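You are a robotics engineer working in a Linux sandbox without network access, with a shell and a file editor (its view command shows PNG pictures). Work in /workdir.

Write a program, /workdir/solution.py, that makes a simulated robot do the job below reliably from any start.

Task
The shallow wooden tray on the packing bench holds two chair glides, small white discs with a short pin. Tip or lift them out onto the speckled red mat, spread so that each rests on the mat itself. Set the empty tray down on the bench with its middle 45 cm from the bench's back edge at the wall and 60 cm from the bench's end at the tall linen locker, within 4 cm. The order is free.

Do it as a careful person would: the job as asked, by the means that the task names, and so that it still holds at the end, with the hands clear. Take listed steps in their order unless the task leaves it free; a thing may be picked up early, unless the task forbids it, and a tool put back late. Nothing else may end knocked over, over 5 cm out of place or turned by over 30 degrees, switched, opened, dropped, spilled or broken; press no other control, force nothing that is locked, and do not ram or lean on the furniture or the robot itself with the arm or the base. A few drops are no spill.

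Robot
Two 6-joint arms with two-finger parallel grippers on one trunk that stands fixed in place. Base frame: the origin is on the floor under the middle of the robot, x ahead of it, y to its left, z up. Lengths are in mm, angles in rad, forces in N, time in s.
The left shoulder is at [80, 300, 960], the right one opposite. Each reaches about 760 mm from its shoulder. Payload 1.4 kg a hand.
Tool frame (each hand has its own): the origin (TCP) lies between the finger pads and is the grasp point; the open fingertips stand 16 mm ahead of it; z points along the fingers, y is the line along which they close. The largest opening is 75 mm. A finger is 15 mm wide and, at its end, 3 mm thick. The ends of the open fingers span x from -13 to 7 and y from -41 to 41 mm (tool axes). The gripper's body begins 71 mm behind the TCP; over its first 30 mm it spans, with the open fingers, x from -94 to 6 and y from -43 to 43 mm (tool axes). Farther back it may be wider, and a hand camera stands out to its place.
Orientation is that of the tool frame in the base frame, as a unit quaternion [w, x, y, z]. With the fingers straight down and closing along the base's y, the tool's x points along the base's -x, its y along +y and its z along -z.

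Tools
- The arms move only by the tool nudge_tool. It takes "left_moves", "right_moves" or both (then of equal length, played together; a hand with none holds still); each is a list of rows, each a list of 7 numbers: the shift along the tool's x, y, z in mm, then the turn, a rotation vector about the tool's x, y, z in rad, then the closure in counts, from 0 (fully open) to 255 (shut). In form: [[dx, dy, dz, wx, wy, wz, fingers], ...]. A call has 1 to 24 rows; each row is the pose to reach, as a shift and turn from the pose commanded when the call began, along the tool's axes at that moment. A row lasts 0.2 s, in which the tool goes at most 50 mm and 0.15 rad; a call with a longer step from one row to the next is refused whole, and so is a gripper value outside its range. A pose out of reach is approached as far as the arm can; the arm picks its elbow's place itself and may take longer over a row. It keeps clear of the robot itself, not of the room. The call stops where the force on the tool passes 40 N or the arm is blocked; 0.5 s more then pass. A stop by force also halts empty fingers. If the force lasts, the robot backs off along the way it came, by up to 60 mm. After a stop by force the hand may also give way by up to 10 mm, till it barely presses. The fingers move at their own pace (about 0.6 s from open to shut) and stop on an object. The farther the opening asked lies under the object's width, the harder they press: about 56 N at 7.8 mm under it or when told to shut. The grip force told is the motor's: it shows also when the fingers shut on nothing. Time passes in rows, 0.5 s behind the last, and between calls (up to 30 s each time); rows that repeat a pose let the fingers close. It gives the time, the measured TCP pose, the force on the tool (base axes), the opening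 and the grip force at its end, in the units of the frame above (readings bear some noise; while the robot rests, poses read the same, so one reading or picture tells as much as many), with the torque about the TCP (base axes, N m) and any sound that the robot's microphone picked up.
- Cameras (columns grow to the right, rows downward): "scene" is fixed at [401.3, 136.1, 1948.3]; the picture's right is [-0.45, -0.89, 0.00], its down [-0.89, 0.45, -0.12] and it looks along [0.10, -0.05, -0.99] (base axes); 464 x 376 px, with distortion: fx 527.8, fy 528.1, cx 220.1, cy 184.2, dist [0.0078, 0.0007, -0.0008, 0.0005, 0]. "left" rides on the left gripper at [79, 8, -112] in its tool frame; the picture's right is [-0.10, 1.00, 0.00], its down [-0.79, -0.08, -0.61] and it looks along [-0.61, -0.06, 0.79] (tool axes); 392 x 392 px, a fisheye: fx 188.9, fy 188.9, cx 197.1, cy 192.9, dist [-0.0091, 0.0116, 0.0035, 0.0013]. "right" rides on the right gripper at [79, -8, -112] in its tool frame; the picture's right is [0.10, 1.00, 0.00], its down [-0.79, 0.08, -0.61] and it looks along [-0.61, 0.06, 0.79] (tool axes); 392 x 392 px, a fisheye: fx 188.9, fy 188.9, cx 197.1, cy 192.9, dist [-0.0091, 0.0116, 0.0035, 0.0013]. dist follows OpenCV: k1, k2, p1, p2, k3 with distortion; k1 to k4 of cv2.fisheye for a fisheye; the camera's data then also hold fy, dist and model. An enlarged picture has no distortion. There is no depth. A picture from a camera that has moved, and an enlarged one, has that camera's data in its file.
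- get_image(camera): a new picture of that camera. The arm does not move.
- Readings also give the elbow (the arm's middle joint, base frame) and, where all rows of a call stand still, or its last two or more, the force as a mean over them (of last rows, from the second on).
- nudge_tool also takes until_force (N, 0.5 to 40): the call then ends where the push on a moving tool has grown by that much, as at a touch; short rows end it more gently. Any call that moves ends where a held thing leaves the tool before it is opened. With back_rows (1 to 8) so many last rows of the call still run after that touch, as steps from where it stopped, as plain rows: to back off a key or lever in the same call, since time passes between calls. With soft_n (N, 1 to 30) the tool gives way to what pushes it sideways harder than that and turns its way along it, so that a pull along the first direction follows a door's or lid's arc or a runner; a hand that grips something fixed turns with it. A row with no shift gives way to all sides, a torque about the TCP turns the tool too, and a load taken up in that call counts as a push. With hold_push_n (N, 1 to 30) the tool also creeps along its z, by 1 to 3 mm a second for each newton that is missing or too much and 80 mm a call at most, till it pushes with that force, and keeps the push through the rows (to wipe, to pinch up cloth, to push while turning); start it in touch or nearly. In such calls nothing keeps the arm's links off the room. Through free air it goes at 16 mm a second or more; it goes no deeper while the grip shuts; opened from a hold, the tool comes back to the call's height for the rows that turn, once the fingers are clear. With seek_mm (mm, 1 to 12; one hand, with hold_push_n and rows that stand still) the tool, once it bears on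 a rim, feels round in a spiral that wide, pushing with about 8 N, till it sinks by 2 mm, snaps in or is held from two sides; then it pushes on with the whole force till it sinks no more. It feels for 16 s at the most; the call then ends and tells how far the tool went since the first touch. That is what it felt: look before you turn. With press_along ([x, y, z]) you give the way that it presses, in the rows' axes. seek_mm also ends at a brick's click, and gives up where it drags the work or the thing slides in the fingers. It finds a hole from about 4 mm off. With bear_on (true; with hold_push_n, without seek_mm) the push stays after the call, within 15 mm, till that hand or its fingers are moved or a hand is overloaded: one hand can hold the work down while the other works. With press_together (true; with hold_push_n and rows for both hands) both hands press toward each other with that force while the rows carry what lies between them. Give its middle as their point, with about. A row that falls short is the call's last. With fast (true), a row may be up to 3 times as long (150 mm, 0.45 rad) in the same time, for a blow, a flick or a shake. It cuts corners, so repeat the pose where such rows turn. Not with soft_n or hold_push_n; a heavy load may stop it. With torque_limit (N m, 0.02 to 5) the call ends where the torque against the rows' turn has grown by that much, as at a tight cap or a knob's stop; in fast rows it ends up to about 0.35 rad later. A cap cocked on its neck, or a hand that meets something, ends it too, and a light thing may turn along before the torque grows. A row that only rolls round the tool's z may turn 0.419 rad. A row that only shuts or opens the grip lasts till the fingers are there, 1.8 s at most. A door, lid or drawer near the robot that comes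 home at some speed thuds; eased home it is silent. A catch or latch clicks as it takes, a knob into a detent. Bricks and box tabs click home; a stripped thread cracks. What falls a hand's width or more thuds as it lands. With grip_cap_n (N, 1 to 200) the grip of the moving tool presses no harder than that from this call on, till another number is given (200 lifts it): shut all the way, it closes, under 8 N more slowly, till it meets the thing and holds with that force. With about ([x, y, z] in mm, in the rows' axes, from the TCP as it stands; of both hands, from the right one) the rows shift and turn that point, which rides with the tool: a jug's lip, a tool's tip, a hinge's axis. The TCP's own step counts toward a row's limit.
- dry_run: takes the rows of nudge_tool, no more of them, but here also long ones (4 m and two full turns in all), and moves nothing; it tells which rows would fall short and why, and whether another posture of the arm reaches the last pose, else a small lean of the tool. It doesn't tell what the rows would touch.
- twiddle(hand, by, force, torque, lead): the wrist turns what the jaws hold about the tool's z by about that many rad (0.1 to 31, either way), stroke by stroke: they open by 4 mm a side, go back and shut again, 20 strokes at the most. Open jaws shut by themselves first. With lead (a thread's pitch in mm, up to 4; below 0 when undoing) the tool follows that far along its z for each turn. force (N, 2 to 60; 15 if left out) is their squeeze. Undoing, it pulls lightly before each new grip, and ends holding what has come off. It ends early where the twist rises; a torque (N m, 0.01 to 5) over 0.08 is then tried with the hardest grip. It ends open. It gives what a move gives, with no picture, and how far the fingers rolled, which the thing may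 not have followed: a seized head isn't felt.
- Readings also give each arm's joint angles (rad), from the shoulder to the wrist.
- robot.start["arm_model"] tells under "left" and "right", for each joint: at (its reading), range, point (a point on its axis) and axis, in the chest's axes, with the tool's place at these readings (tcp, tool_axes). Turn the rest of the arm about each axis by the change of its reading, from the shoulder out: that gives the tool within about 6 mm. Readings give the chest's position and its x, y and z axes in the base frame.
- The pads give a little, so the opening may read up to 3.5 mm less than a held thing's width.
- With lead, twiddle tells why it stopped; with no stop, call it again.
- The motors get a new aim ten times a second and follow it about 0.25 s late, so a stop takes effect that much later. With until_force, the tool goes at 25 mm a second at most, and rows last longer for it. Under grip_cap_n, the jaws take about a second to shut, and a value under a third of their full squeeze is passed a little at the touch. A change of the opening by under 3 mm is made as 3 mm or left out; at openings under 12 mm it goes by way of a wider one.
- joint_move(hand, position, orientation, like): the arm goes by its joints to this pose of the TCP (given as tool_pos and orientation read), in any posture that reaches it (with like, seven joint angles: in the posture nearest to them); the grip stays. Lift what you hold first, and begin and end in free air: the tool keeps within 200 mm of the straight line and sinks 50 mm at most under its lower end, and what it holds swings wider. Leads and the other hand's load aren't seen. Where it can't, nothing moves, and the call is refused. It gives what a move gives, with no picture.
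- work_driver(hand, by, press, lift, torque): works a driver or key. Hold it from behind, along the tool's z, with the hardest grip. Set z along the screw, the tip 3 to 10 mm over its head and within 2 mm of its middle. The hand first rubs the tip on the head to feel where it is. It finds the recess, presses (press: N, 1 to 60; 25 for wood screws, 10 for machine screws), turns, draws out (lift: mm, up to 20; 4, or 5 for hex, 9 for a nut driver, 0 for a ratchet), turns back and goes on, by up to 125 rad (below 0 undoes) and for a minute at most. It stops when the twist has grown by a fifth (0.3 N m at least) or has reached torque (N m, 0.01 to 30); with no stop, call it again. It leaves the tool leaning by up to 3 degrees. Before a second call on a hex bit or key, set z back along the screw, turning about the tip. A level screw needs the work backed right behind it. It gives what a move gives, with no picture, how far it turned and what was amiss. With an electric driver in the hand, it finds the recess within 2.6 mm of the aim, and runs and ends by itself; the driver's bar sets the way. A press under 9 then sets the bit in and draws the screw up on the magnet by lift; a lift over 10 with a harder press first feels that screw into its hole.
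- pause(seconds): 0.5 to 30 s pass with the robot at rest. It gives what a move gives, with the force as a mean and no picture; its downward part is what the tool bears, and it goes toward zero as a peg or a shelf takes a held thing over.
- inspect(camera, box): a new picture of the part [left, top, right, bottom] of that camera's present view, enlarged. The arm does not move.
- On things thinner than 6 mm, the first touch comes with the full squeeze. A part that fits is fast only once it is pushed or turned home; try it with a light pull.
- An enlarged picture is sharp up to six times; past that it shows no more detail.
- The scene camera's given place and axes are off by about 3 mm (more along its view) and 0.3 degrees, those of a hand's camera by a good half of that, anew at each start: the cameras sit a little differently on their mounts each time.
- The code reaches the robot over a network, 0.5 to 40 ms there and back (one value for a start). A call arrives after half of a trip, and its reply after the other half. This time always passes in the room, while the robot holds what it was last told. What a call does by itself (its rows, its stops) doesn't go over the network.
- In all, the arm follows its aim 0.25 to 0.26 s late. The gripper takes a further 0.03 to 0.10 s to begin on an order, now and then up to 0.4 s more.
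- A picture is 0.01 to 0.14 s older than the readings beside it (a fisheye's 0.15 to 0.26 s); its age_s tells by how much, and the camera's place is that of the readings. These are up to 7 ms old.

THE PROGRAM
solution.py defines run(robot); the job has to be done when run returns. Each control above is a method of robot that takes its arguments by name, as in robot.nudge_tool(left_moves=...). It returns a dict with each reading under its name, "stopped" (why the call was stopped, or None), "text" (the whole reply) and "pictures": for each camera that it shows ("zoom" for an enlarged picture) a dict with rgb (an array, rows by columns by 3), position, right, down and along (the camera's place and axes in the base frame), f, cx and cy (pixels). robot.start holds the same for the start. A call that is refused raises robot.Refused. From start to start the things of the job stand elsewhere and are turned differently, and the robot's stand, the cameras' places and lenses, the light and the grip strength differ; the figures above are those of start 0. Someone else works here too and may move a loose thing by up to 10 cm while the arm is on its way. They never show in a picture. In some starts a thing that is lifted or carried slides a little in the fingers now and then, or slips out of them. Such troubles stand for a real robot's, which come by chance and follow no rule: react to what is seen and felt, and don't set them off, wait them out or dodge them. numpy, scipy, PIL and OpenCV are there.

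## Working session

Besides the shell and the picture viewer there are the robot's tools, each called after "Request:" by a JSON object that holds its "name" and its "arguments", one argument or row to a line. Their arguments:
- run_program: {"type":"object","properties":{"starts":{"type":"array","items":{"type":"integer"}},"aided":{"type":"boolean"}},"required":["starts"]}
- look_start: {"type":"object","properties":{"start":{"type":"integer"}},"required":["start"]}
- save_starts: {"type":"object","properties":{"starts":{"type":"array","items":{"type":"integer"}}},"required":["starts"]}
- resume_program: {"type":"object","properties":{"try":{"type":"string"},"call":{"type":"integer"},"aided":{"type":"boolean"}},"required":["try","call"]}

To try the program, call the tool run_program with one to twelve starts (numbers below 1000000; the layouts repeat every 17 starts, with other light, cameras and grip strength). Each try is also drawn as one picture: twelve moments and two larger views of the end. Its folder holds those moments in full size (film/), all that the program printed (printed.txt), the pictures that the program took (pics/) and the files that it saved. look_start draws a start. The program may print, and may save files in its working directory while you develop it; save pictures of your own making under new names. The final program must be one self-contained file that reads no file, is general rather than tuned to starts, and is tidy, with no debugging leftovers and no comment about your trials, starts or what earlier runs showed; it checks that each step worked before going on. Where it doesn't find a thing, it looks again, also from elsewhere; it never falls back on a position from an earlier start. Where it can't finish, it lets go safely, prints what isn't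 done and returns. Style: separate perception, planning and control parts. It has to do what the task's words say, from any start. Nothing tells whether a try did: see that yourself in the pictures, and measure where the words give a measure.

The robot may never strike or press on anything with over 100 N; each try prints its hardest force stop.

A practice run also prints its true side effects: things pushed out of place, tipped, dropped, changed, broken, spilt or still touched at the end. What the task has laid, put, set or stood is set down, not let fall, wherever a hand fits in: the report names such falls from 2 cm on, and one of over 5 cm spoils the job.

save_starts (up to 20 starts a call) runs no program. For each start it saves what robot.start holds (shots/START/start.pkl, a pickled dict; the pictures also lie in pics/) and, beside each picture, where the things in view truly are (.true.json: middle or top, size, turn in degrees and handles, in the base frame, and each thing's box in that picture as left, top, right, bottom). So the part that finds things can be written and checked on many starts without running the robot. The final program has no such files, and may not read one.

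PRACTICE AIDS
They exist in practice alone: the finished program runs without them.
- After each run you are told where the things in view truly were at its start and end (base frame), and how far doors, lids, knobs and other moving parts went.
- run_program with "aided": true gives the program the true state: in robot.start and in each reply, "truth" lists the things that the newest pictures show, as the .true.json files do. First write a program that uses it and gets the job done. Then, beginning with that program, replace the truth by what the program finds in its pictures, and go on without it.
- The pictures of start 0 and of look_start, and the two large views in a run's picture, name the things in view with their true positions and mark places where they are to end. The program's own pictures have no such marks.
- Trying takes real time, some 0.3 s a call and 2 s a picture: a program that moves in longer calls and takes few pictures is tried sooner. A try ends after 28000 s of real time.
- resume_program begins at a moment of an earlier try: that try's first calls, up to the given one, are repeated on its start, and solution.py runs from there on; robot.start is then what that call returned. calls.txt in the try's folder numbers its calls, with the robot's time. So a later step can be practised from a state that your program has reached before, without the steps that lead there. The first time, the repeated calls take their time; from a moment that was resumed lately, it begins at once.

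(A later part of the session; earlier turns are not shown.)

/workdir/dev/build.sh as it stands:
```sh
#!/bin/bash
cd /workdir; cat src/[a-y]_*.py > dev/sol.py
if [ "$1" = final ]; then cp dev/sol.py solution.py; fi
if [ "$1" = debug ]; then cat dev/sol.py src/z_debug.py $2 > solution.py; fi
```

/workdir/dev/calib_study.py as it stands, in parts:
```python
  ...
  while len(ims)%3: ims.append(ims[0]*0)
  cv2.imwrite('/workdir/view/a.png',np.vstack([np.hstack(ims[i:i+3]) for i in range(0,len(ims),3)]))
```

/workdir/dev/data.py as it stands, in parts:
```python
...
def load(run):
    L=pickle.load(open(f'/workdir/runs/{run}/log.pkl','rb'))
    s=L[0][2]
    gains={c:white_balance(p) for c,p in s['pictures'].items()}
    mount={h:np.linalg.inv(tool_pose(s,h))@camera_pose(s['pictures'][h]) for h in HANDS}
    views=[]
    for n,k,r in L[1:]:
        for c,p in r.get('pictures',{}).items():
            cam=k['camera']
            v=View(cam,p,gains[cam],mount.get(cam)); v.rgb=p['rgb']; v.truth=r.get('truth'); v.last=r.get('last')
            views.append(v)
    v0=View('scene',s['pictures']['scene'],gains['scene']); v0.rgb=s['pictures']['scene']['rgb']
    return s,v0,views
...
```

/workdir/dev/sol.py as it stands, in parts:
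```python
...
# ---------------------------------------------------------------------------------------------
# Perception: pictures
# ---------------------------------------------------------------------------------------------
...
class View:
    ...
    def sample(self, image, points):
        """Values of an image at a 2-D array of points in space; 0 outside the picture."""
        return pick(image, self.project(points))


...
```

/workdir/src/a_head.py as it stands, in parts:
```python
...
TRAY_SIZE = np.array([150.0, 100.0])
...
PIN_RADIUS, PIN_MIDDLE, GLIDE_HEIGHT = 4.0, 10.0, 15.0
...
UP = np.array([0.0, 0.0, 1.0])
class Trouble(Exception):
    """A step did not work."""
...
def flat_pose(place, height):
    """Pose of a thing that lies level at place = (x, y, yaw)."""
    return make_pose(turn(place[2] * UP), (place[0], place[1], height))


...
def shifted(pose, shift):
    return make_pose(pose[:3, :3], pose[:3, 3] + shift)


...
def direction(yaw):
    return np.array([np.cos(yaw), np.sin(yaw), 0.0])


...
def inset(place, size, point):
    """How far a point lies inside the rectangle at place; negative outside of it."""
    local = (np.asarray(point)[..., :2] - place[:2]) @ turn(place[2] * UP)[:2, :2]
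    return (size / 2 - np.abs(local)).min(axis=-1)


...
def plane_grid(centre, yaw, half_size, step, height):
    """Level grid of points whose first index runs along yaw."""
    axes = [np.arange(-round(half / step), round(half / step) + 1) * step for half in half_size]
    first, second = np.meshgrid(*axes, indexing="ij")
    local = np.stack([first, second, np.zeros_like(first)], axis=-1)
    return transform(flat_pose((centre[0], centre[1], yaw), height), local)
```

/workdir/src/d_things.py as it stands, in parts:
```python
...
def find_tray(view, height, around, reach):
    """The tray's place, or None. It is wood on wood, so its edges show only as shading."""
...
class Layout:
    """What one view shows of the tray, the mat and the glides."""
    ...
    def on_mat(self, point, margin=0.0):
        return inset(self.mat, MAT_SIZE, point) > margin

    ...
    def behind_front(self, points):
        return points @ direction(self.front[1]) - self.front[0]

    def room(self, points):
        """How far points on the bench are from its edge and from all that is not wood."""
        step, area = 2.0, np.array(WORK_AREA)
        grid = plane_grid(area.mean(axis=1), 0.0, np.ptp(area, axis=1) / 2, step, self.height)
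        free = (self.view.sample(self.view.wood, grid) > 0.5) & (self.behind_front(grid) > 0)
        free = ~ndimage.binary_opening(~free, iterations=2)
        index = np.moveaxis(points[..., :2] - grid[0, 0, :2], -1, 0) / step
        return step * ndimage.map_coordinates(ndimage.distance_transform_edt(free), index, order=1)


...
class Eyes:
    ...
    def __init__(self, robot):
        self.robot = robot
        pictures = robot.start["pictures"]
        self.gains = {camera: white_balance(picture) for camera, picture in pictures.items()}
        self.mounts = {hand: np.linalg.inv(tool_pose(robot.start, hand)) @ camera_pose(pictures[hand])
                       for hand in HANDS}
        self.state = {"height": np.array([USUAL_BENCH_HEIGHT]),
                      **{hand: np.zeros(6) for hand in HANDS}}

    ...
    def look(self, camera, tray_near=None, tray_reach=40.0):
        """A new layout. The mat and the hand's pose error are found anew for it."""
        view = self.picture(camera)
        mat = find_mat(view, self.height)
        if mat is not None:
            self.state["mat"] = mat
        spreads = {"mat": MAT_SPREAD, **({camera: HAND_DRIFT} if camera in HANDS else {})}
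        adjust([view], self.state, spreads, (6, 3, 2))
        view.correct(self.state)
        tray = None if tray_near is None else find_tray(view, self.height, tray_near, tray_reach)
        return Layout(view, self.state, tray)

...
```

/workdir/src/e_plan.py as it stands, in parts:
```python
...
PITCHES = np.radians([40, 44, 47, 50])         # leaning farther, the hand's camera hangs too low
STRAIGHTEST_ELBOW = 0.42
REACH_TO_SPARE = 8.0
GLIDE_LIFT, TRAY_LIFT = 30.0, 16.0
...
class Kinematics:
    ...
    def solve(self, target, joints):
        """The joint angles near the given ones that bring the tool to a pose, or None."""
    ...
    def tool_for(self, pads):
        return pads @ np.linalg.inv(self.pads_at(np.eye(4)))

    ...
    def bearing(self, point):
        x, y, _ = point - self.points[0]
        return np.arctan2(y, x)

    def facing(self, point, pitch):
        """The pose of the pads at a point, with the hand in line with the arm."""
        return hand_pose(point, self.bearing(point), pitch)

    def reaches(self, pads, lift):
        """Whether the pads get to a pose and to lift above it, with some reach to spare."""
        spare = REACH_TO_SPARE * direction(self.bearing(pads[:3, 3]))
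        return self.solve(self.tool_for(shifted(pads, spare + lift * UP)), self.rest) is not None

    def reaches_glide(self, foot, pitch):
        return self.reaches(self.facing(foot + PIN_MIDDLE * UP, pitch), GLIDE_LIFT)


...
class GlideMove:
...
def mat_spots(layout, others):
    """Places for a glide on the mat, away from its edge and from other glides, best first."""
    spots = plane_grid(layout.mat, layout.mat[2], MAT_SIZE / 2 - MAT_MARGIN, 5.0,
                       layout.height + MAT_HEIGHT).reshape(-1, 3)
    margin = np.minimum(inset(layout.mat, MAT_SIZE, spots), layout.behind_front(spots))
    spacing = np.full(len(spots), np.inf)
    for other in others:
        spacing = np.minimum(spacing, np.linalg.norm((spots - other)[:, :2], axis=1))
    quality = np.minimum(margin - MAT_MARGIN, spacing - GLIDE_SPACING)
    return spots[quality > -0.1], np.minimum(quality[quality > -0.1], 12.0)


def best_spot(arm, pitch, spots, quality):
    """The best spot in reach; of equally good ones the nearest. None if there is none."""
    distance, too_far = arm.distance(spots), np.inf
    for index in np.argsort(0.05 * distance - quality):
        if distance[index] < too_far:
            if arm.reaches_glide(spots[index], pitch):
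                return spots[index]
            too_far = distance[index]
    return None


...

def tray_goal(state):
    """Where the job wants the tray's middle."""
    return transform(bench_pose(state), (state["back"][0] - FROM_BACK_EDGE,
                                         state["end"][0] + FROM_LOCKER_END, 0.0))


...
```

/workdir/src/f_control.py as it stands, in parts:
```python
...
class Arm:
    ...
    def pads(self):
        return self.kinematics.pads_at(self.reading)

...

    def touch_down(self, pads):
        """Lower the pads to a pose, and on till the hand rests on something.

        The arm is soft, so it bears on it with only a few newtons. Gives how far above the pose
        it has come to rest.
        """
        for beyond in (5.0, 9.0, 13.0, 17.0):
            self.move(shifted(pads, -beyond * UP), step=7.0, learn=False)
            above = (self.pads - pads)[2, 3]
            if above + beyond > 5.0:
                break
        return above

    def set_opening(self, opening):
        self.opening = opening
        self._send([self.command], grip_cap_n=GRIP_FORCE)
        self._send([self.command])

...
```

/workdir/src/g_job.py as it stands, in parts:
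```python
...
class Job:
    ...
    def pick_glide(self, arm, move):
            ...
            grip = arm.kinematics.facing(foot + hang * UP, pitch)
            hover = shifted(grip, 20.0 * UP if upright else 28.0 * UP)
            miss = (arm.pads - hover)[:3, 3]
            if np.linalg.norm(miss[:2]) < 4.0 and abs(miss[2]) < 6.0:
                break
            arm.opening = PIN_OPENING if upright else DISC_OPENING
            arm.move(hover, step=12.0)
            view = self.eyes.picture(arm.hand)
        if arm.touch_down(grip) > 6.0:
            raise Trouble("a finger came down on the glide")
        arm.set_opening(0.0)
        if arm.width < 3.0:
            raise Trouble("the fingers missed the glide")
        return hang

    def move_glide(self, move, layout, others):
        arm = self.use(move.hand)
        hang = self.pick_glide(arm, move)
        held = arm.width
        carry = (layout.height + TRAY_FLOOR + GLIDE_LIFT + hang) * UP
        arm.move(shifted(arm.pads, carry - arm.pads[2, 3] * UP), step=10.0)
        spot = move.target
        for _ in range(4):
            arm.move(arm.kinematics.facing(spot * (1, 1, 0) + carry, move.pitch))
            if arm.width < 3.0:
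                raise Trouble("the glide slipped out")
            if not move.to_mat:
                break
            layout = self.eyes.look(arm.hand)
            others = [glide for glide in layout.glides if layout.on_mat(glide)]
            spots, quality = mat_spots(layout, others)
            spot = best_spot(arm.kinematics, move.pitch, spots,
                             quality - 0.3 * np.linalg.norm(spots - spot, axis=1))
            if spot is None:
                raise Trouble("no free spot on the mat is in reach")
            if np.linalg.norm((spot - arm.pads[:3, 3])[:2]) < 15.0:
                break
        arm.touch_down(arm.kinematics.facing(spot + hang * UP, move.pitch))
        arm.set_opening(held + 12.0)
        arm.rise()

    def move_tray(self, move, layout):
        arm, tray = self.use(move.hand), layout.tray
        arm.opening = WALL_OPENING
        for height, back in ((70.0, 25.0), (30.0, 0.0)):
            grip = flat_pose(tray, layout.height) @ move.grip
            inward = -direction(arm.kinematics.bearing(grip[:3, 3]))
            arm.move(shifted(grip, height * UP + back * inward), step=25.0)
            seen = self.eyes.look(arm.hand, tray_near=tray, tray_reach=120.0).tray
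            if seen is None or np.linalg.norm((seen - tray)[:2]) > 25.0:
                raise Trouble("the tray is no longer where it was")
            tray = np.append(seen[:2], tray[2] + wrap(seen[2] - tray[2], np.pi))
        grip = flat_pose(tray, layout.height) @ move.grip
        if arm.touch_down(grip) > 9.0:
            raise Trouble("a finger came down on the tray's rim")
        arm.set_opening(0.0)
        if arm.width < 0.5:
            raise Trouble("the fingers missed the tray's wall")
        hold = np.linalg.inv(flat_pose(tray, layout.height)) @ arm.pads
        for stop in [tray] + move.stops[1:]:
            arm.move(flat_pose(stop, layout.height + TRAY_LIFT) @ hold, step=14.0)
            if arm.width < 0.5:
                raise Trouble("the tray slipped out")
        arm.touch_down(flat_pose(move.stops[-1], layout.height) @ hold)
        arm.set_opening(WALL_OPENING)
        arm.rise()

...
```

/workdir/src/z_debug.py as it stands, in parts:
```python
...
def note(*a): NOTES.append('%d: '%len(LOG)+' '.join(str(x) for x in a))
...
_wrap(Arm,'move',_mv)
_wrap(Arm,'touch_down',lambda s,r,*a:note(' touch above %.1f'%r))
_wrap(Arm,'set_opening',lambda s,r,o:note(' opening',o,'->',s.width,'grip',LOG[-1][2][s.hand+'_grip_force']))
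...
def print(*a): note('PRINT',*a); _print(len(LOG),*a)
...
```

View /workdir/runs/009_start17/film.png

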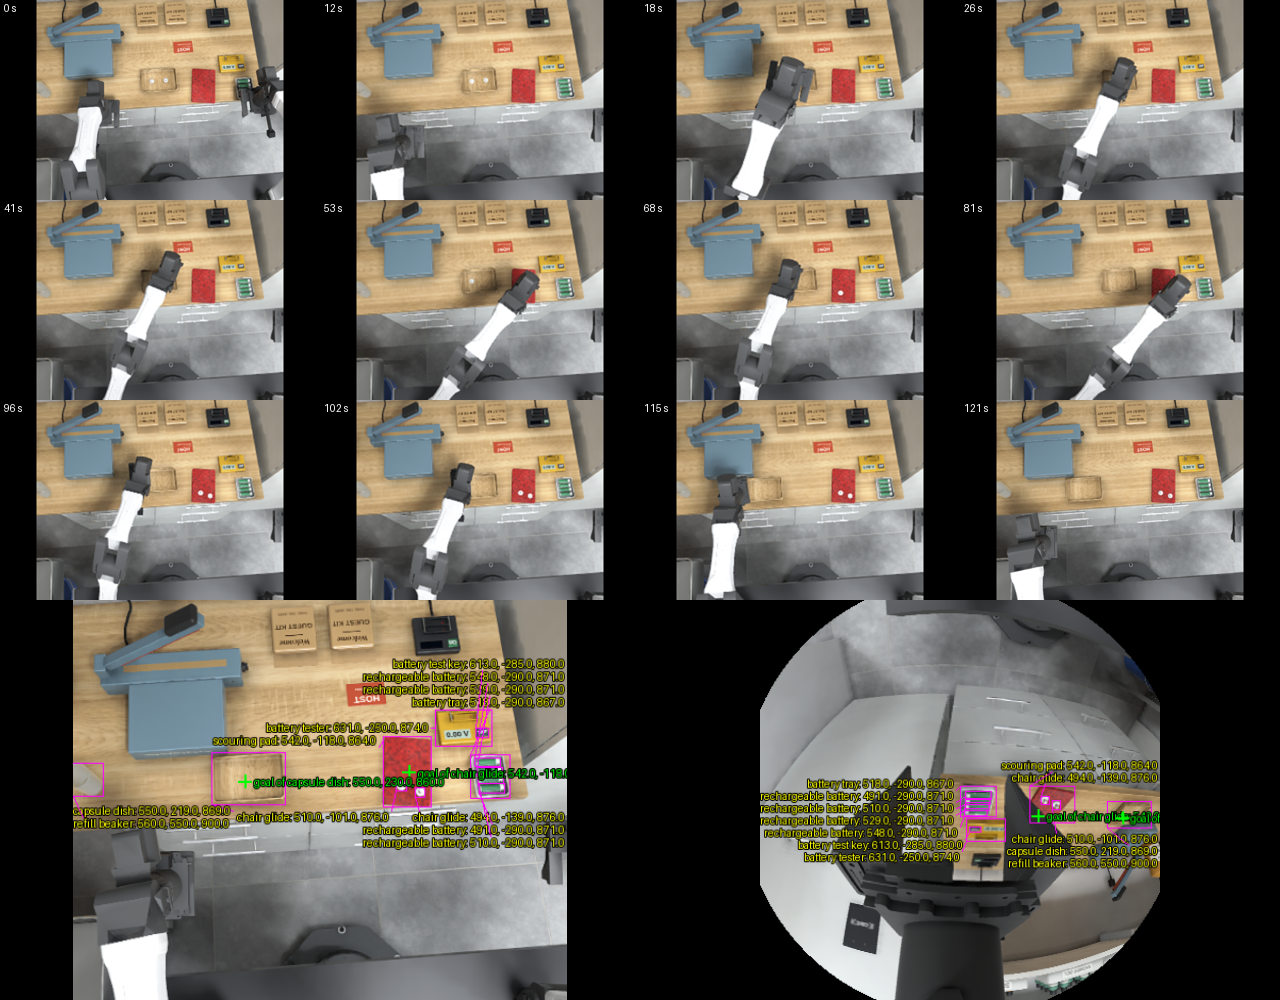

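```bash
cd /workdir && python3 - <<'E'
def sub(path,a,b,n=1):
    s=open(path).read(); assert s.count(a)>=1,(path,a); open(path,'w').write(s.replace(a,b))
P='src/f_control.py'
s=open(P).read(); a=s.index("    def touch_down"); b=s.index("    def set_opening")
s=s[:a]+'''    def settle(self, pads, tolerance, step=10.0):
        """Move to a pose, and again while the pads are farther from it than tolerance."""
        for _ in range(3):
            self.move(pads, step)
            if np.linalg.norm((self.pads - pads)[:3, 3]) < tolerance:
                break

    def touch_down(self, pads, first=3.0):
        """Lower the pads to a pose, and on till the hand rests on something.

        The arm is soft, so it bears on it with only a few newtons; it also creeps outward then,
        which the commands make up for. Gives how far above the pose it has come to rest.
        """
        down = -UP - 0.5 * direction(self.kinematics.bearing(pads[:3, 3]))
        for beyond in np.arange(first, 17.0, 3.0):
            self.move(shifted(pads, beyond * down), step=7.0, learn=False)
            above = (self.pads - pads)[2, 3]
            if above + beyond > max(1.5, min(beyond, 4.0)):
                break
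        return above

'''+s[b:]
open(P,'w').write(s)

P='src/e_plan.py'
sub(P,"REACH_TO_SPARE = 8.0","REACH_TO_SPARE = 12.0")
sub(P,'''    def reaches(self, pads, lift):
        """Whether the pads get to a pose and to lift above it, with some reach to spare."""
        spare = REACH_TO_SPARE * direction(self.bearing(pads[:3, 3]))
        return self.solve(self.tool_for(shifted(pads, spare + lift * UP)), self.rest) is not None

    def reaches_glide(self, foot, pitch):
        return self.reaches(self.facing(foot + PIN_MIDDLE * UP, pitch), GLIDE_LIFT)
''','''    def reaches(self, pads, lift, spare=REACH_TO_SPARE):
        """Whether the pads get to a pose and to lift above it, with some reach to spare."""
        farthest = shifted(pads, spare * direction(self.bearing(pads[:3, 3])) + lift * UP)
        return self.solve(self.tool_for(farthest), self.rest) is not None

    def reaches_glide(self, foot, pitch, spare=REACH_TO_SPARE):
        return self.reaches(self.facing(foot + PIN_MIDDLE * UP, pitch), GLIDE_LIFT, spare)
''')
s=open(P).read(); a=s.index("def best_spot"); b=s.index("def tray_goal")
s=s[:a]+'''def best_spot(arm, pitch, spots, quality, spare=REACH_TO_SPARE):
    """Index of the best spot in reach, of equally good ones the nearest, or None."""
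    distance, too_far = arm.distance(spots), np.inf
    for index in np.argsort(0.01 * distance - quality):
        if distance[index] < too_far:
            if arm.reaches_glide(spots[index], pitch, spare):
                return index
            too_far = distance[index] - 1.0
    return None


def handover_spots(layout, arms):
    """Free places on the bench, rated by how near they are to both arms."""
    spots = plane_grid(layout.mat, 0.0, (200, 250), 10.0, layout.height).reshape(-1, 3)
    free = (layout.room(spots) > 30.0) & (inset(layout.tray, TRAY_SIZE, spots) < -30.0)
    return spots[free], -np.max([arm.distance(spots[free]) for arm in arms], axis=0)


def plan_glide(layout, glide, others, arms):
    """How a glide gets to the mat, or first to a place where the other hand takes it over."""
    for to_mat in (True, False):
        spots, quality = mat_spots(layout, others) if to_mat else handover_spots(layout, arms)
        options = []
        for arm in arms:
            for pitch in PITCHES:
                index = best_spot(arm, pitch, spots, quality)
                if index is not None and arm.reaches_glide(glide, pitch):
                    move = GlideMove(arm.hand, pitch, glide, spots[index], to_mat)
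                    options.append((quality[index] - 0.6 * np.degrees(pitch), move))
        if options:
            return max(options, key=lambda option: option[0])[1]
    raise Trouble("a glide lies out of reach")


'''+s[b:]
open(P,'w').write(s)
sub(P,"np.minimum(quality[quality > -0.1], 12.0)","np.minimum(quality[quality > -0.1], 15.0)")

P='src/d_things.py'
sub(P,"(self.behind_front(grid) > 0)","(self.behind_front(grid) > 0)")
sub(P,'''        free = (self.view.sample(self.view.wood, grid) > 0.5) & (self.behind_front(grid) > 0)
''','''        behind = self.behind_front(grid)
        free = np.where(behind > 5.0, self.view.sample(self.view.wood, grid) > 0.5, behind > -12.0)
''')
sub(P,"        self.state = {\"height\"","        self.tray = None\n        self.state = {\"height\"")
sub(P,'''        tray = None if tray_near is None else find_tray(view, self.height, tray_near, tray_reach)
        return Layout(view, self.state, tray)''','''        if tray_near is not None:
            self.tray = find_tray(view, self.height, tray_near, tray_reach)
        return Layout(view, self.state, self.tray)''')

P='src/g_job.py'
sub(P,'''        if arm.touch_down(grip) > 6.0:
            raise Trouble("a finger came down on the glide")
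''','''        arm.move(grip, step=7.0, learn=False)
        if (arm.pads - grip)[2, 3] > 2.0 and arm.touch_down(grip, first=1.0) > 5.5:
            raise Trouble("a finger came down on the glide")
''')
sub(P,"        arm.move(shifted(arm.pads, carry - arm.pads[2, 3] * UP), step=10.0)","        arm.settle(shifted(arm.pads, carry - arm.pads[2, 3] * UP), 5.0)")
sub(P,'''            others = [glide for glide in layout.glides if layout.on_mat(glide)]
            spots, quality = mat_spots(layout, others)
            spot = best_spot(arm.kinematics, move.pitch, spots,
                             quality - 0.3 * np.linalg.norm(spots - spot, axis=1))
            if spot is None:
                raise Trouble("no free spot on the mat is in reach")
''','''            spots, quality = mat_spots(layout, others + list(filter(layout.on_mat, layout.glides)))
            quality -= 0.5 * np.linalg.norm(spots - spot, axis=1)
            index = best_spot(arm.kinematics, move.pitch, spots, quality, spare=3.0)
            if index is None:
                raise Trouble("no free spot on the mat is in reach")
            spot = spots[index]
''')
sub(P,"            arm.move(flat_pose(stop, layout.height + TRAY_LIFT) @ hold, step=14.0)","            arm.settle(flat_pose(stop, layout.height + TRAY_LIFT) @ hold, 5.0, step=14.0)")
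sub('src/z_debug.py',"lambda s,r,*a:note(' touch","lambda s,r,*a,**k:note(' touch")
E
cat > dev/result.py <<'E'
import pickle,sys,glob,numpy as np,re
np.set_printoptions(precision=0,suppress=True,linewidth=220)
for d in sorted(glob.glob(f'/workdir/runs/{sys.argv[1]}*'),key=lambda d:(d.split('/')[-1][:3],int(d.split('start')[-1]))):
    N=open(d+'/notes.txt').read().split('\n')
    plans=[' '.join(l.split()[2:4]) for l in N if 'PLAN' in l and 'tray' not in l]
    plans+=['T'+l.split()[3][0]+re.search(r'\] (\d+) ',l).group(1) for l in N if 'PLAN tray' in l]
    print(d.split('/')[-1],plans,'touch',[l.split()[-1] for l in N if 'touch' in l],'w',[l.split()[4] for l in N if 'opening 0.0' in l])
    for l in N:
        if ('PRINT' in l and 'Done' not in l) or 'STOP' in l or 'Error' in l: print('     ',l[:200])
E
dev/build.sh debug; python3 -c "import solution"
```

```text
(no output)
```

Request:
{"name": "run_program", "arguments": {
  "starts": [10,4,5,16],
  "aided": true
}}

```text
start 10: the program ran to its end; ended at 152 s after 110 calls; force stops 0; side effects: none; picture: runs/010_start10/film.png
truly, at the start (base frame, mm): chair glide middle [650.0, 117.0, 871.0], turned 90.0 degrees; scouring pad middle [662.0, -95.0, 865.0], turned 173.0 degrees; chair glide middle [650.0, 57.0, 871.0], turned 90.0 degrees; capsule dish middle [650.0, 87.0, 869.0], turned 90.0 degrees; packing bench top [620.0, 150.0, 860.0], turned -90.0 degrees; rechargeable battery middle [563.0, -273.0, 871.0], turned -90.0 degrees; rechargeable battery middle [582.0, -273.0, 871.0], turned -90.0 degrees; battery tray middle [590.0, -273.0, 867.0], turned -90.0 degrees; rechargeable battery middle [601.0, -273.0, 871.0], turned -90.0 degrees; rechargeable battery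 middle [620.0, -273.0, 871.0], turned -90.0 degrees; battery test key middle [685.0, -268.0, 880.0], slid to -0.0 (shut 0.0, open 2.0); battery tester middle [703.0, -233.0, 874.0], turned -90.0 degrees; tablet drawer middle [705.0, 370.0, 727.0], slid to 0.0 (shut 0.0, open 330.0); refill beaker middle [610.0, 600.0, 900.0], turned -90.0 degrees; bag sealer middle [772.0, 420.0, 902.0], turned -90.0 degrees; soap drawer middle [705.0, -90.0, 727.0], slid to -0.0 (shut 0.0, open 330.0)
truly, at the end (base frame, mm): chair glide middle [663.0, -111.0, 876.0], turned 62.0 degrees; scouring pad middle [662.0, -95.0, 864.0], turned 173.0 degrees; chair glide middle [618.0, -75.0, 876.0], turned 78.0 degrees; capsule dish middle [589.0, 271.0, 869.0], turned 90.0 degrees; packing bench top [620.0, 150.0, 860.0], turned -90.0 degrees; rechargeable battery middle [563.0, -273.0, 871.0], turned -90.0 degrees; rechargeable battery middle [582.0, -273.0, 871.0], turned -90.0 degrees; battery tray middle [590.0, -273.0, 867.0], turned -90.0 degrees; rechargeable battery middle [601.0, -273.0, 871.0], turned -90.0 degrees; rechargeable battery middle [620.0, -273.0, 871.0], turned -90.0 degrees; refill beaker middle [610.0, 600.0, 900.0], turned -90.0 degrees
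truly, parts that move: battery test key slides from 0 (shut) to 2 (open) mm: -0 at the start, -0 to -0 on the way, -0 at the end; tablet drawer slides from 0 (shut) to 330 (open) mm: 0 at the start, 0 to 0 on the way, 0 at the end; soap drawer slides from 0 (shut) to 330 (open) mm: -0 at the start, -0 to -0 on the way, -0 at the end; linen locker door turns from 0 (shut) to 88 (open) degrees: 0 at the start, 0 to 0 on the way, 0 at the end; seal time dial turns from 0 (shut) to 200 (open) degrees: 0 at the start, 0 to 0 on the way, 0 at the end; charge key slides from 0 (shut) to 2 (open) mm: -0 at the start, -0 to -0 on the way, -0 at the end; sealer arm turns from -32 (shut) to 0 (open) degrees: -32 at the start, -32 to -32 on the way, -32 at the end; refill drawer slides from 0 (shut) to 330 (open) mm: 0 at the start, 0 to 0 on the way, 0 at the end
111 Done.

start 4: the program ran to its end; ended at 297 s after 203 calls; force stops 0; side effects: none; picture: runs/010_start4/film.png
truly, at the start (base frame, mm): chair glide middle [650.0, 59.0, 871.0], turned 90.0 degrees; scouring pad middle [613.0, -122.0, 865.0], turned -177.0 degrees; chair glide middle [650.0, -1.0, 871.0], turned 90.0 degrees; capsule dish middle [650.0, 29.0, 869.0], turned 90.0 degrees; packing bench top [620.0, 100.0, 860.0], turned -90.0 degrees; rechargeable battery middle [563.0, -331.0, 871.0], turned -90.0 degrees; rechargeable battery middle [582.0, -331.0, 871.0], turned -90.0 degrees; battery tray middle [590.0, -331.0, 867.0], turned -90.0 degrees; rechargeable battery middle [601.0, -331.0, 871.0], turned -90.0 degrees; rechargeable battery middle [620.0, -331.0, 871.0], turned -90.0 degrees; battery test key middle [685.0, -326.0, 880.0], slid to -0.0 (shut 0.0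, open 2.0); battery tester middle [703.0, -291.0, 874.0], turned -90.0 degrees; refill beaker middle [610.0, 550.0, 900.0], turned -90.0 degrees; tablet drawer middle [705.0, 320.0, 727.0], slid to 0.0 (shut 0.0, open 330.0); soap drawer middle [705.0, -140.0, 727.0], slid to -0.0 (shut 0.0, open 330.0); bag sealer middle [772.0, 370.0, 902.0], turned -90.0 degrees
truly, at the end (base frame, mm): chair glide middle [650.0, 59.0, 871.0], turned 90.0 degrees; scouring pad middle [613.0, -122.0, 865.0], turned -177.0 degrees; chair glide middle [620.0, -8.0, 871.0], turned 88.0 degrees; capsule dish middle [650.0, 29.0, 869.0], turned 90.0 degrees; packing bench top [620.0, 100.0, 860.0], turned -90.0 degrees; rechargeable battery middle [563.0, -331.0, 871.0], turned -90.0 degrees; rechargeable battery middle [582.0, -331.0, 871.0], turned -90.0 degrees; battery tray middle [590.0, -331.0, 867.0], turned -90.0 degrees; rechargeable battery middle [601.0, -331.0, 871.0], turned -90.0 degrees; rechargeable battery middle [620.0, -331.0, 871.0], turned -90.0 degrees; refill beaker middle [610.0, 550.0, 900.0], turned -90.0 degrees; battery test key middle [685.0, -326.0, 880.0], slid to -0.0 (shut 0.0, open 2.0)
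truly, parts that move: battery test key slides from 0 (shut) to 2 (open) mm: -0 at the start, -0 to -0 on the way, -0 at the end; tablet drawer slides from 0 (shut) to 330 (open) mm: 0 at the start, 0 to 0 on the way, 0 at the end; soap drawer slides from 0 (shut) to 330 (open) mm: -0 at the start, -0 to -0 on the way, -0 at the end; seal time dial turns from 0 (shut) to 200 (open) degrees: 0 at the start, 0 to 0 on the way, 0 at the end; charge key slides from 0 (shut) to 2 (open) mm: -0 at the start, -0 to -0 on the way, -0 at the end
23 Trying again: the glide is no longer where it was
33 Trying again: the glide is not to be made out
45 Trying again: the glide is not to be made out
57 Trying again: the glide is not to be made out
69 Trying again: the glide is not to be made out
81 Trying again: the glide is not to be made out
93 Trying again: the glide is not to be made out
105 Trying again: the glide is not to be made out
117 Trying again: the glide is not to be made out
129 Trying again: the glide is not to be made out
141 Trying again: the glide is not to be made out
153 Trying again: the glide is not to be made out
165 Trying again: the glide is not to be made out
177 Trying again: the glide is not to be made out
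189 Trying again: the glide is not to be made out
201 Trying again: the glide is not to be made out
204 Not done: 2 of the glides not on the mat; the tray is not in its place

start 5: the program ran to its end; ended at 139 s after 97 calls; force stops 0; side effects: none; picture: runs/010_start5/film.png
truly, at the start (base frame, mm): chair glide middle [600.0, 68.0, 871.0], turned 90.0 degrees; scouring pad middle [609.0, -158.0, 865.0], turned 179.0 degrees; chair glide middle [600.0, 8.0, 871.0], turned 90.0 degrees; capsule dish middle [600.0, 38.0, 869.0], turned 90.0 degrees; packing bench top [570.0, 100.0, 860.0], turned -90.0 degrees; rechargeable battery middle [513.0, -322.0, 871.0], turned -90.0 degrees; rechargeable battery middle [532.0, -322.0, 871.0], turned -90.0 degrees; battery tray middle [540.0, -322.0, 867.0], turned -90.0 degrees; rechargeable battery middle [551.0, -322.0, 871.0], turned -90.0 degrees; rechargeable battery middle [570.0, -322.0, 871.0], turned -90.0 degrees; battery test key middle [635.0, -317.0, 880.0], slid to -0.0 (shut 0.0, open 2.0); battery tester middle [653.0, -282.0, 874.0], turned -90.0 degrees; refill beaker middle [560.0, 550.0, 900.0], turned -90.0 degrees; tablet drawer middle [655.0, 320.0, 727.0], slid to 0.0 (shut 0.0, open 330.0); soap drawer middle [655.0, -140.0, 727.0], slid to -0.0 (shut 0.0, open 330.0); bag sealer middle [722.0, 370.0, 902.0], turned -90.0 degrees
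truly, at the end (base frame, mm): chair glide middle [607.0, -143.0, 876.0], turned 70.0 degrees; scouring pad middle [610.0, -158.0, 864.0], turned 179.0 degrees; chair glide middle [571.0, -172.0, 876.0], turned 73.0 degrees; capsule dish middle [547.0, 225.0, 869.0], turned 90.0 degrees; packing bench top [570.0, 100.0, 860.0], turned -90.0 degrees; rechargeable battery middle [513.0, -322.0, 871.0], turned -90.0 degrees; rechargeable battery middle [532.0, -322.0, 871.0], turned -90.0 degrees; battery tray middle [540.0, -322.0, 867.0], turned -90.0 degrees; rechargeable battery middle [551.0, -322.0, 871.0], turned -90.0 degrees; rechargeable battery middle [570.0, -322.0, 871.0], turned -90.0 degrees; refill beaker middle [560.0, 550.0, 900.0], turned -90.0 degrees; battery test key middle [635.0, -317.0, 880.0], slid to -0.0 (shut 0.0, open 2.0); battery tester middle [653.0, -282.0, 874.0], turned -90.0 degrees
truly, parts that move: battery test key slides from 0 (shut) to 2 (open) mm: -0 at the start, -0 to -0 on the way, -0 at the end; tablet drawer slides from 0 (shut) to 330 (open) mm: 0 at the start, 0 to 0 on the way, 0 at the end; soap drawer slides from 0 (shut) to 330 (open) mm: -0 at the start, -0 to -0 on the way, -0 at the end; charge key slides from 0 (shut) to 2 (open) mm: -0 at the start, -0 to -0 on the way, -0 at the end; seal time dial turns from 0 (shut) to 200 (open) degrees: 0 at the start, 0 to 0 on the way, 0 at the end; sealer arm turns from -32 (shut) to 0 (open) degrees: -32 at the start, -32 to -32 on the way, -32 at the end
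98 Done.

start 16: the program ran to its end; ended at 323 s after 231 calls; force stops 0; side effects: none; picture: runs/010_start16/film.png
truly, at the start (base frame, mm): chair glide middle [600.0, 70.0, 871.0], turned 90.0 degrees; scouring pad middle [610.0, -134.0, 865.0], turned -177.0 degrees; chair glide middle [600.0, 10.0, 871.0], turned 90.0 degrees; capsule dish middle [600.0, 40.0, 869.0], turned 90.0 degrees; packing bench top [570.0, 100.0, 860.0], turned -90.0 degrees; rechargeable battery middle [513.0, -320.0, 871.0], turned -90.0 degrees; rechargeable battery middle [532.0, -320.0, 871.0], turned -90.0 degrees; battery tray middle [540.0, -320.0, 867.0], turned -90.0 degrees; rechargeable battery middle [551.0, -320.0, 871.0], turned -90.0 degrees; rechargeable battery middle [570.0, -320.0, 871.0], turned -90.0 degrees; battery test key middle [635.0, -315.0, 880.0], slid to -0.0 (shut 0.0, open 2.0); battery tester middle [653.0, -280.0, 874.0], turned -90.0 degrees; refill beaker middle [560.0, 550.0, 900.0], turned -90.0 degrees; tablet drawer middle [655.0, 320.0, 727.0], slid to 0.0 (shut 0.0, open 330.0); soap drawer middle [655.0, -140.0, 727.0], slid to -0.0 (shut 0.0, open 330.0); bag sealer middle [722.0, 370.0, 902.0], turned -90.0 degrees
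truly, at the end (base frame, mm): chair glide middle [600.0, 70.0, 871.0], turned 90.0 degrees; scouring pad middle [610.0, -134.0, 865.0], turned -177.0 degrees; chair glide middle [571.0, 41.0, 871.0], turned 89.0 degrees; capsule dish middle [600.0, 40.0, 869.0], turned 90.0 degrees; packing bench top [570.0, 100.0, 860.0], turned -90.0 degrees; rechargeable battery middle [513.0, -320.0, 871.0], turned -90.0 degrees; rechargeable battery middle [532.0, -320.0, 871.0], turned -90.0 degrees; battery tray middle [540.0, -320.0, 867.0], turned -90.0 degrees; rechargeable battery middle [551.0, -320.0, 871.0], turned -90.0 degrees; rechargeable battery middle [570.0, -320.0, 871.0], turned -90.0 degrees; refill beaker middle [560.0, 550.0, 900.0], turned -90.0 degrees; battery test key middle [635.0, -315.0, 880.0], slid to -0.0 (shut 0.0, open 2.0); battery tester middle [653.0, -280.0, 874.0], turned -90.0 degrees
truly, parts that move: battery test key slides from 0 (shut) to 2 (open) mm: -0 at the start, -0 to -0 on the way, -0 at the end; tablet drawer slides from 0 (shut) to 330 (open) mm: 0 at the start, 0 to 0 on the way, 0 at the end; soap drawer slides from 0 (shut) to 330 (open) mm: -0 at the start, -0 to -0 on the way, -0 at the end; charge key slides from 0 (shut) to 2 (open) mm: -0 at the start, -0 to -0 on the way, -0 at the end; seal time dial turns from 0 (shut) to 200 (open) degrees: 0 at the start, 0 to 0 on the way, 0 at the end; sealer arm turns from -32 (shut) to 0 (open) degrees: -32 at the start, -32 to -32 on the way, -32 at the end
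30 Trying again: the glide is not to be made out
42 Trying again: the glide is not to be made out
54 Trying again: the glide is not to be made out
66 Trying again: the glide is not to be made out
78 Trying again: the glide is not to be made out
89 Trying again: the glide is no longer where it was
101 Trying again: the glide is not to be made out
116 Trying again: the glide is not to be made out
129 Trying again: the glide is not to be made out
141 Trying again: the glide is not to be made out
156 Trying again: the glide is not to be made out
172 Trying again: the glide is not to be made out
185 Trying again: the glide is not to be made out
197 Trying again: the glide is not to be made out
212 Trying again: the glide is not to be made out
228 Trying again: the glide is not to be made out
232 Not done: 2 of the glides not on the mat; the tray is not in its place
```

```bash
cd /workdir && python3 dev/result.py 010 | cut -c1-200 | grep -v made; sed -n 9,16p runs/010_start4/notes.txt | cut -c1-200; sed -n 7,14p runs/010_start16/notes.txt | cut -c1-200; cat > dev/pics.py <<'E'
import pickle,cv2,numpy as np,sys
# usage: pics.py run:i,j,k run:...   (indices as in notes = log index + 1)
ims=[]
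for a in sys.argv[1:]:
    run,idx=a.split(':'); L=pickle.load(open(f'/workdir/runs/{run}/log.pkl','rb'))
    for part in idx.split(','):
        lo,hi=(map(int,part.split('-')) if '-' in part else (int(part),)*2)
        for i in range(lo,hi+1):
            for c,p in L[i-1][2].get('pictures',{}).items():
                c=np.zeros((392,392,3),np.uint8); im=p['rgb'][:392,:392,::-1]; c[:im.shape[0],:im.shape[1]]=im
                cv2.putText(c,f'{run[-7:]} {i}',(5,385),0,0.6,(0,255,0),1); ims.append(c)
while len(ims)%4: ims.append(ims[0]*0)
cv2.imwrite('/workdir/view/a.png',np.vstack([np.hstack(ims[i:i+4]) for i in range(0,len(ims),4)]))
E
python3 dev/pics.py 010_start4:29-33 010_start16:23-30
```

```text
010_start4 ['left 50', 'right 44', 'right 44', 'right 44', 'right 44', 'right 44', 'right 44', 'right 44', 'right 44', 'right 44', 'right 44', 'right 47', 'right 44', 'right 44', 'right 44', 'right 44
      23: PRINT Trying again: the glide is no longer where it was
      204: PRINT Not done: 2 of the glides not on the mat; the tray is not in its place
010_start5 ['right 40', 'right 47', 'Tl35'] touch ['2.0', '-0.7', '-1.2', '0.3', '-1.3'] w ['6.6', '6.6', '2.4']
010_start10 ['left 50', 'left 40', 'right 44', 'Tl40'] touch ['1.3', '3.9', '1.1', '0.3', '-1.6'] w ['6.6', '6.4', '6.8', '2.3']
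010_start16 ['right 44', 'right 44', 'right 44', 'right 44', 'right 44', 'right 44', 'right 44', 'right 44', 'right 44', 'right 44', 'right 44', 'right 44', 'right 44', 'right 44', 'right 44', 'right 
      89: PRINT Trying again: the glide is no longer where it was
      232: PRINT Not done: 2 of the glides not on the mat; the tray is not in its place
23:  look left mat [ 607.5 -128.4    3. ] tray [640.  26. -91.] gl [619.2 -18.8 864. ] E [ 0.6  2.4  1.6 11.1  0.2  1.3]
23: PRINT Trying again: the glide is no longer where it was
24:   move l [582.4  24.9 970. ] err(h,s,z) [ 1.2 -0.2  1. ]  lead [  3 -16   7   3  -7  -6] w 17.0 J3 1.18
27:  look left mat [ 607.1 -126.7    3.4] tray [640.  26. -91.] gl [644.8  56.7 864. ] [613.2 -11.8 864. ] [ 730.7 -285.3  860. ] E [ 0.8  2.3  1.6 10.3  0.8 -4.3]
27: PLAN right 44 [613.2 -11.8 864. ] [ 568.1 -144.   869. ] True
31:   move r [595.4 -21.1 929. ] err(h,s,z) [-0.2 -0.3 -0.9]  lead [  4  16 -10  -3  -1  -4] w 17.6 J3 0.92
32:  look right mat [ 607.2 -127.6    3.4] tray [640.  26. -91.] gl [641.3  49.5 864. ] [618.5 -13.6 864. ] E [ 0.4 -0.2 -4.6  7.5 -4.3 -5.6]
33:  fit [618.5 -13.6 864. ] -> None
21: PLAN right 44 [594.1  10.9 864. ] [ 564.7 -150.8  869. ] True
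25:   move r [576.8   0.8 929. ] err(h,s,z) [-0.6 -0.5 -1. ]  lead [ 5 13 -6  3 -4 -8] w 16.8 J3 0.86
26:  look right mat [ 603.8 -133.2    2.5] tray [592.2  42.5 -91. ] gl [592.2   8.1 864. ] [593.9  68.6 864. ] E [  0.8  -2.2   1.2   2.1   4.4 -12. ]
27:  fit [592.2   8.1 864. ] -> (array([593.3,   9.5, 865.5]), array([-1.3, -1.1, 57.3]))
28:   move r [593.3   9.4 895.2] err(h,s,z) [-1.3  0.6  0.1]  lead [  5   9   0 -12  -5  -7] w 16.8 J3 0.81
30:  fit [593.3   9.4 865.2] -> None
30: PRINT Trying again: the glide is not to be made out
31:   move r [548.7 -15.8 970. ] err(h,s,z) [ 1.6  0.4 -2.8]  lead [  5 -16   8   6  -5  -7] w 16.8 J3 1.01
```

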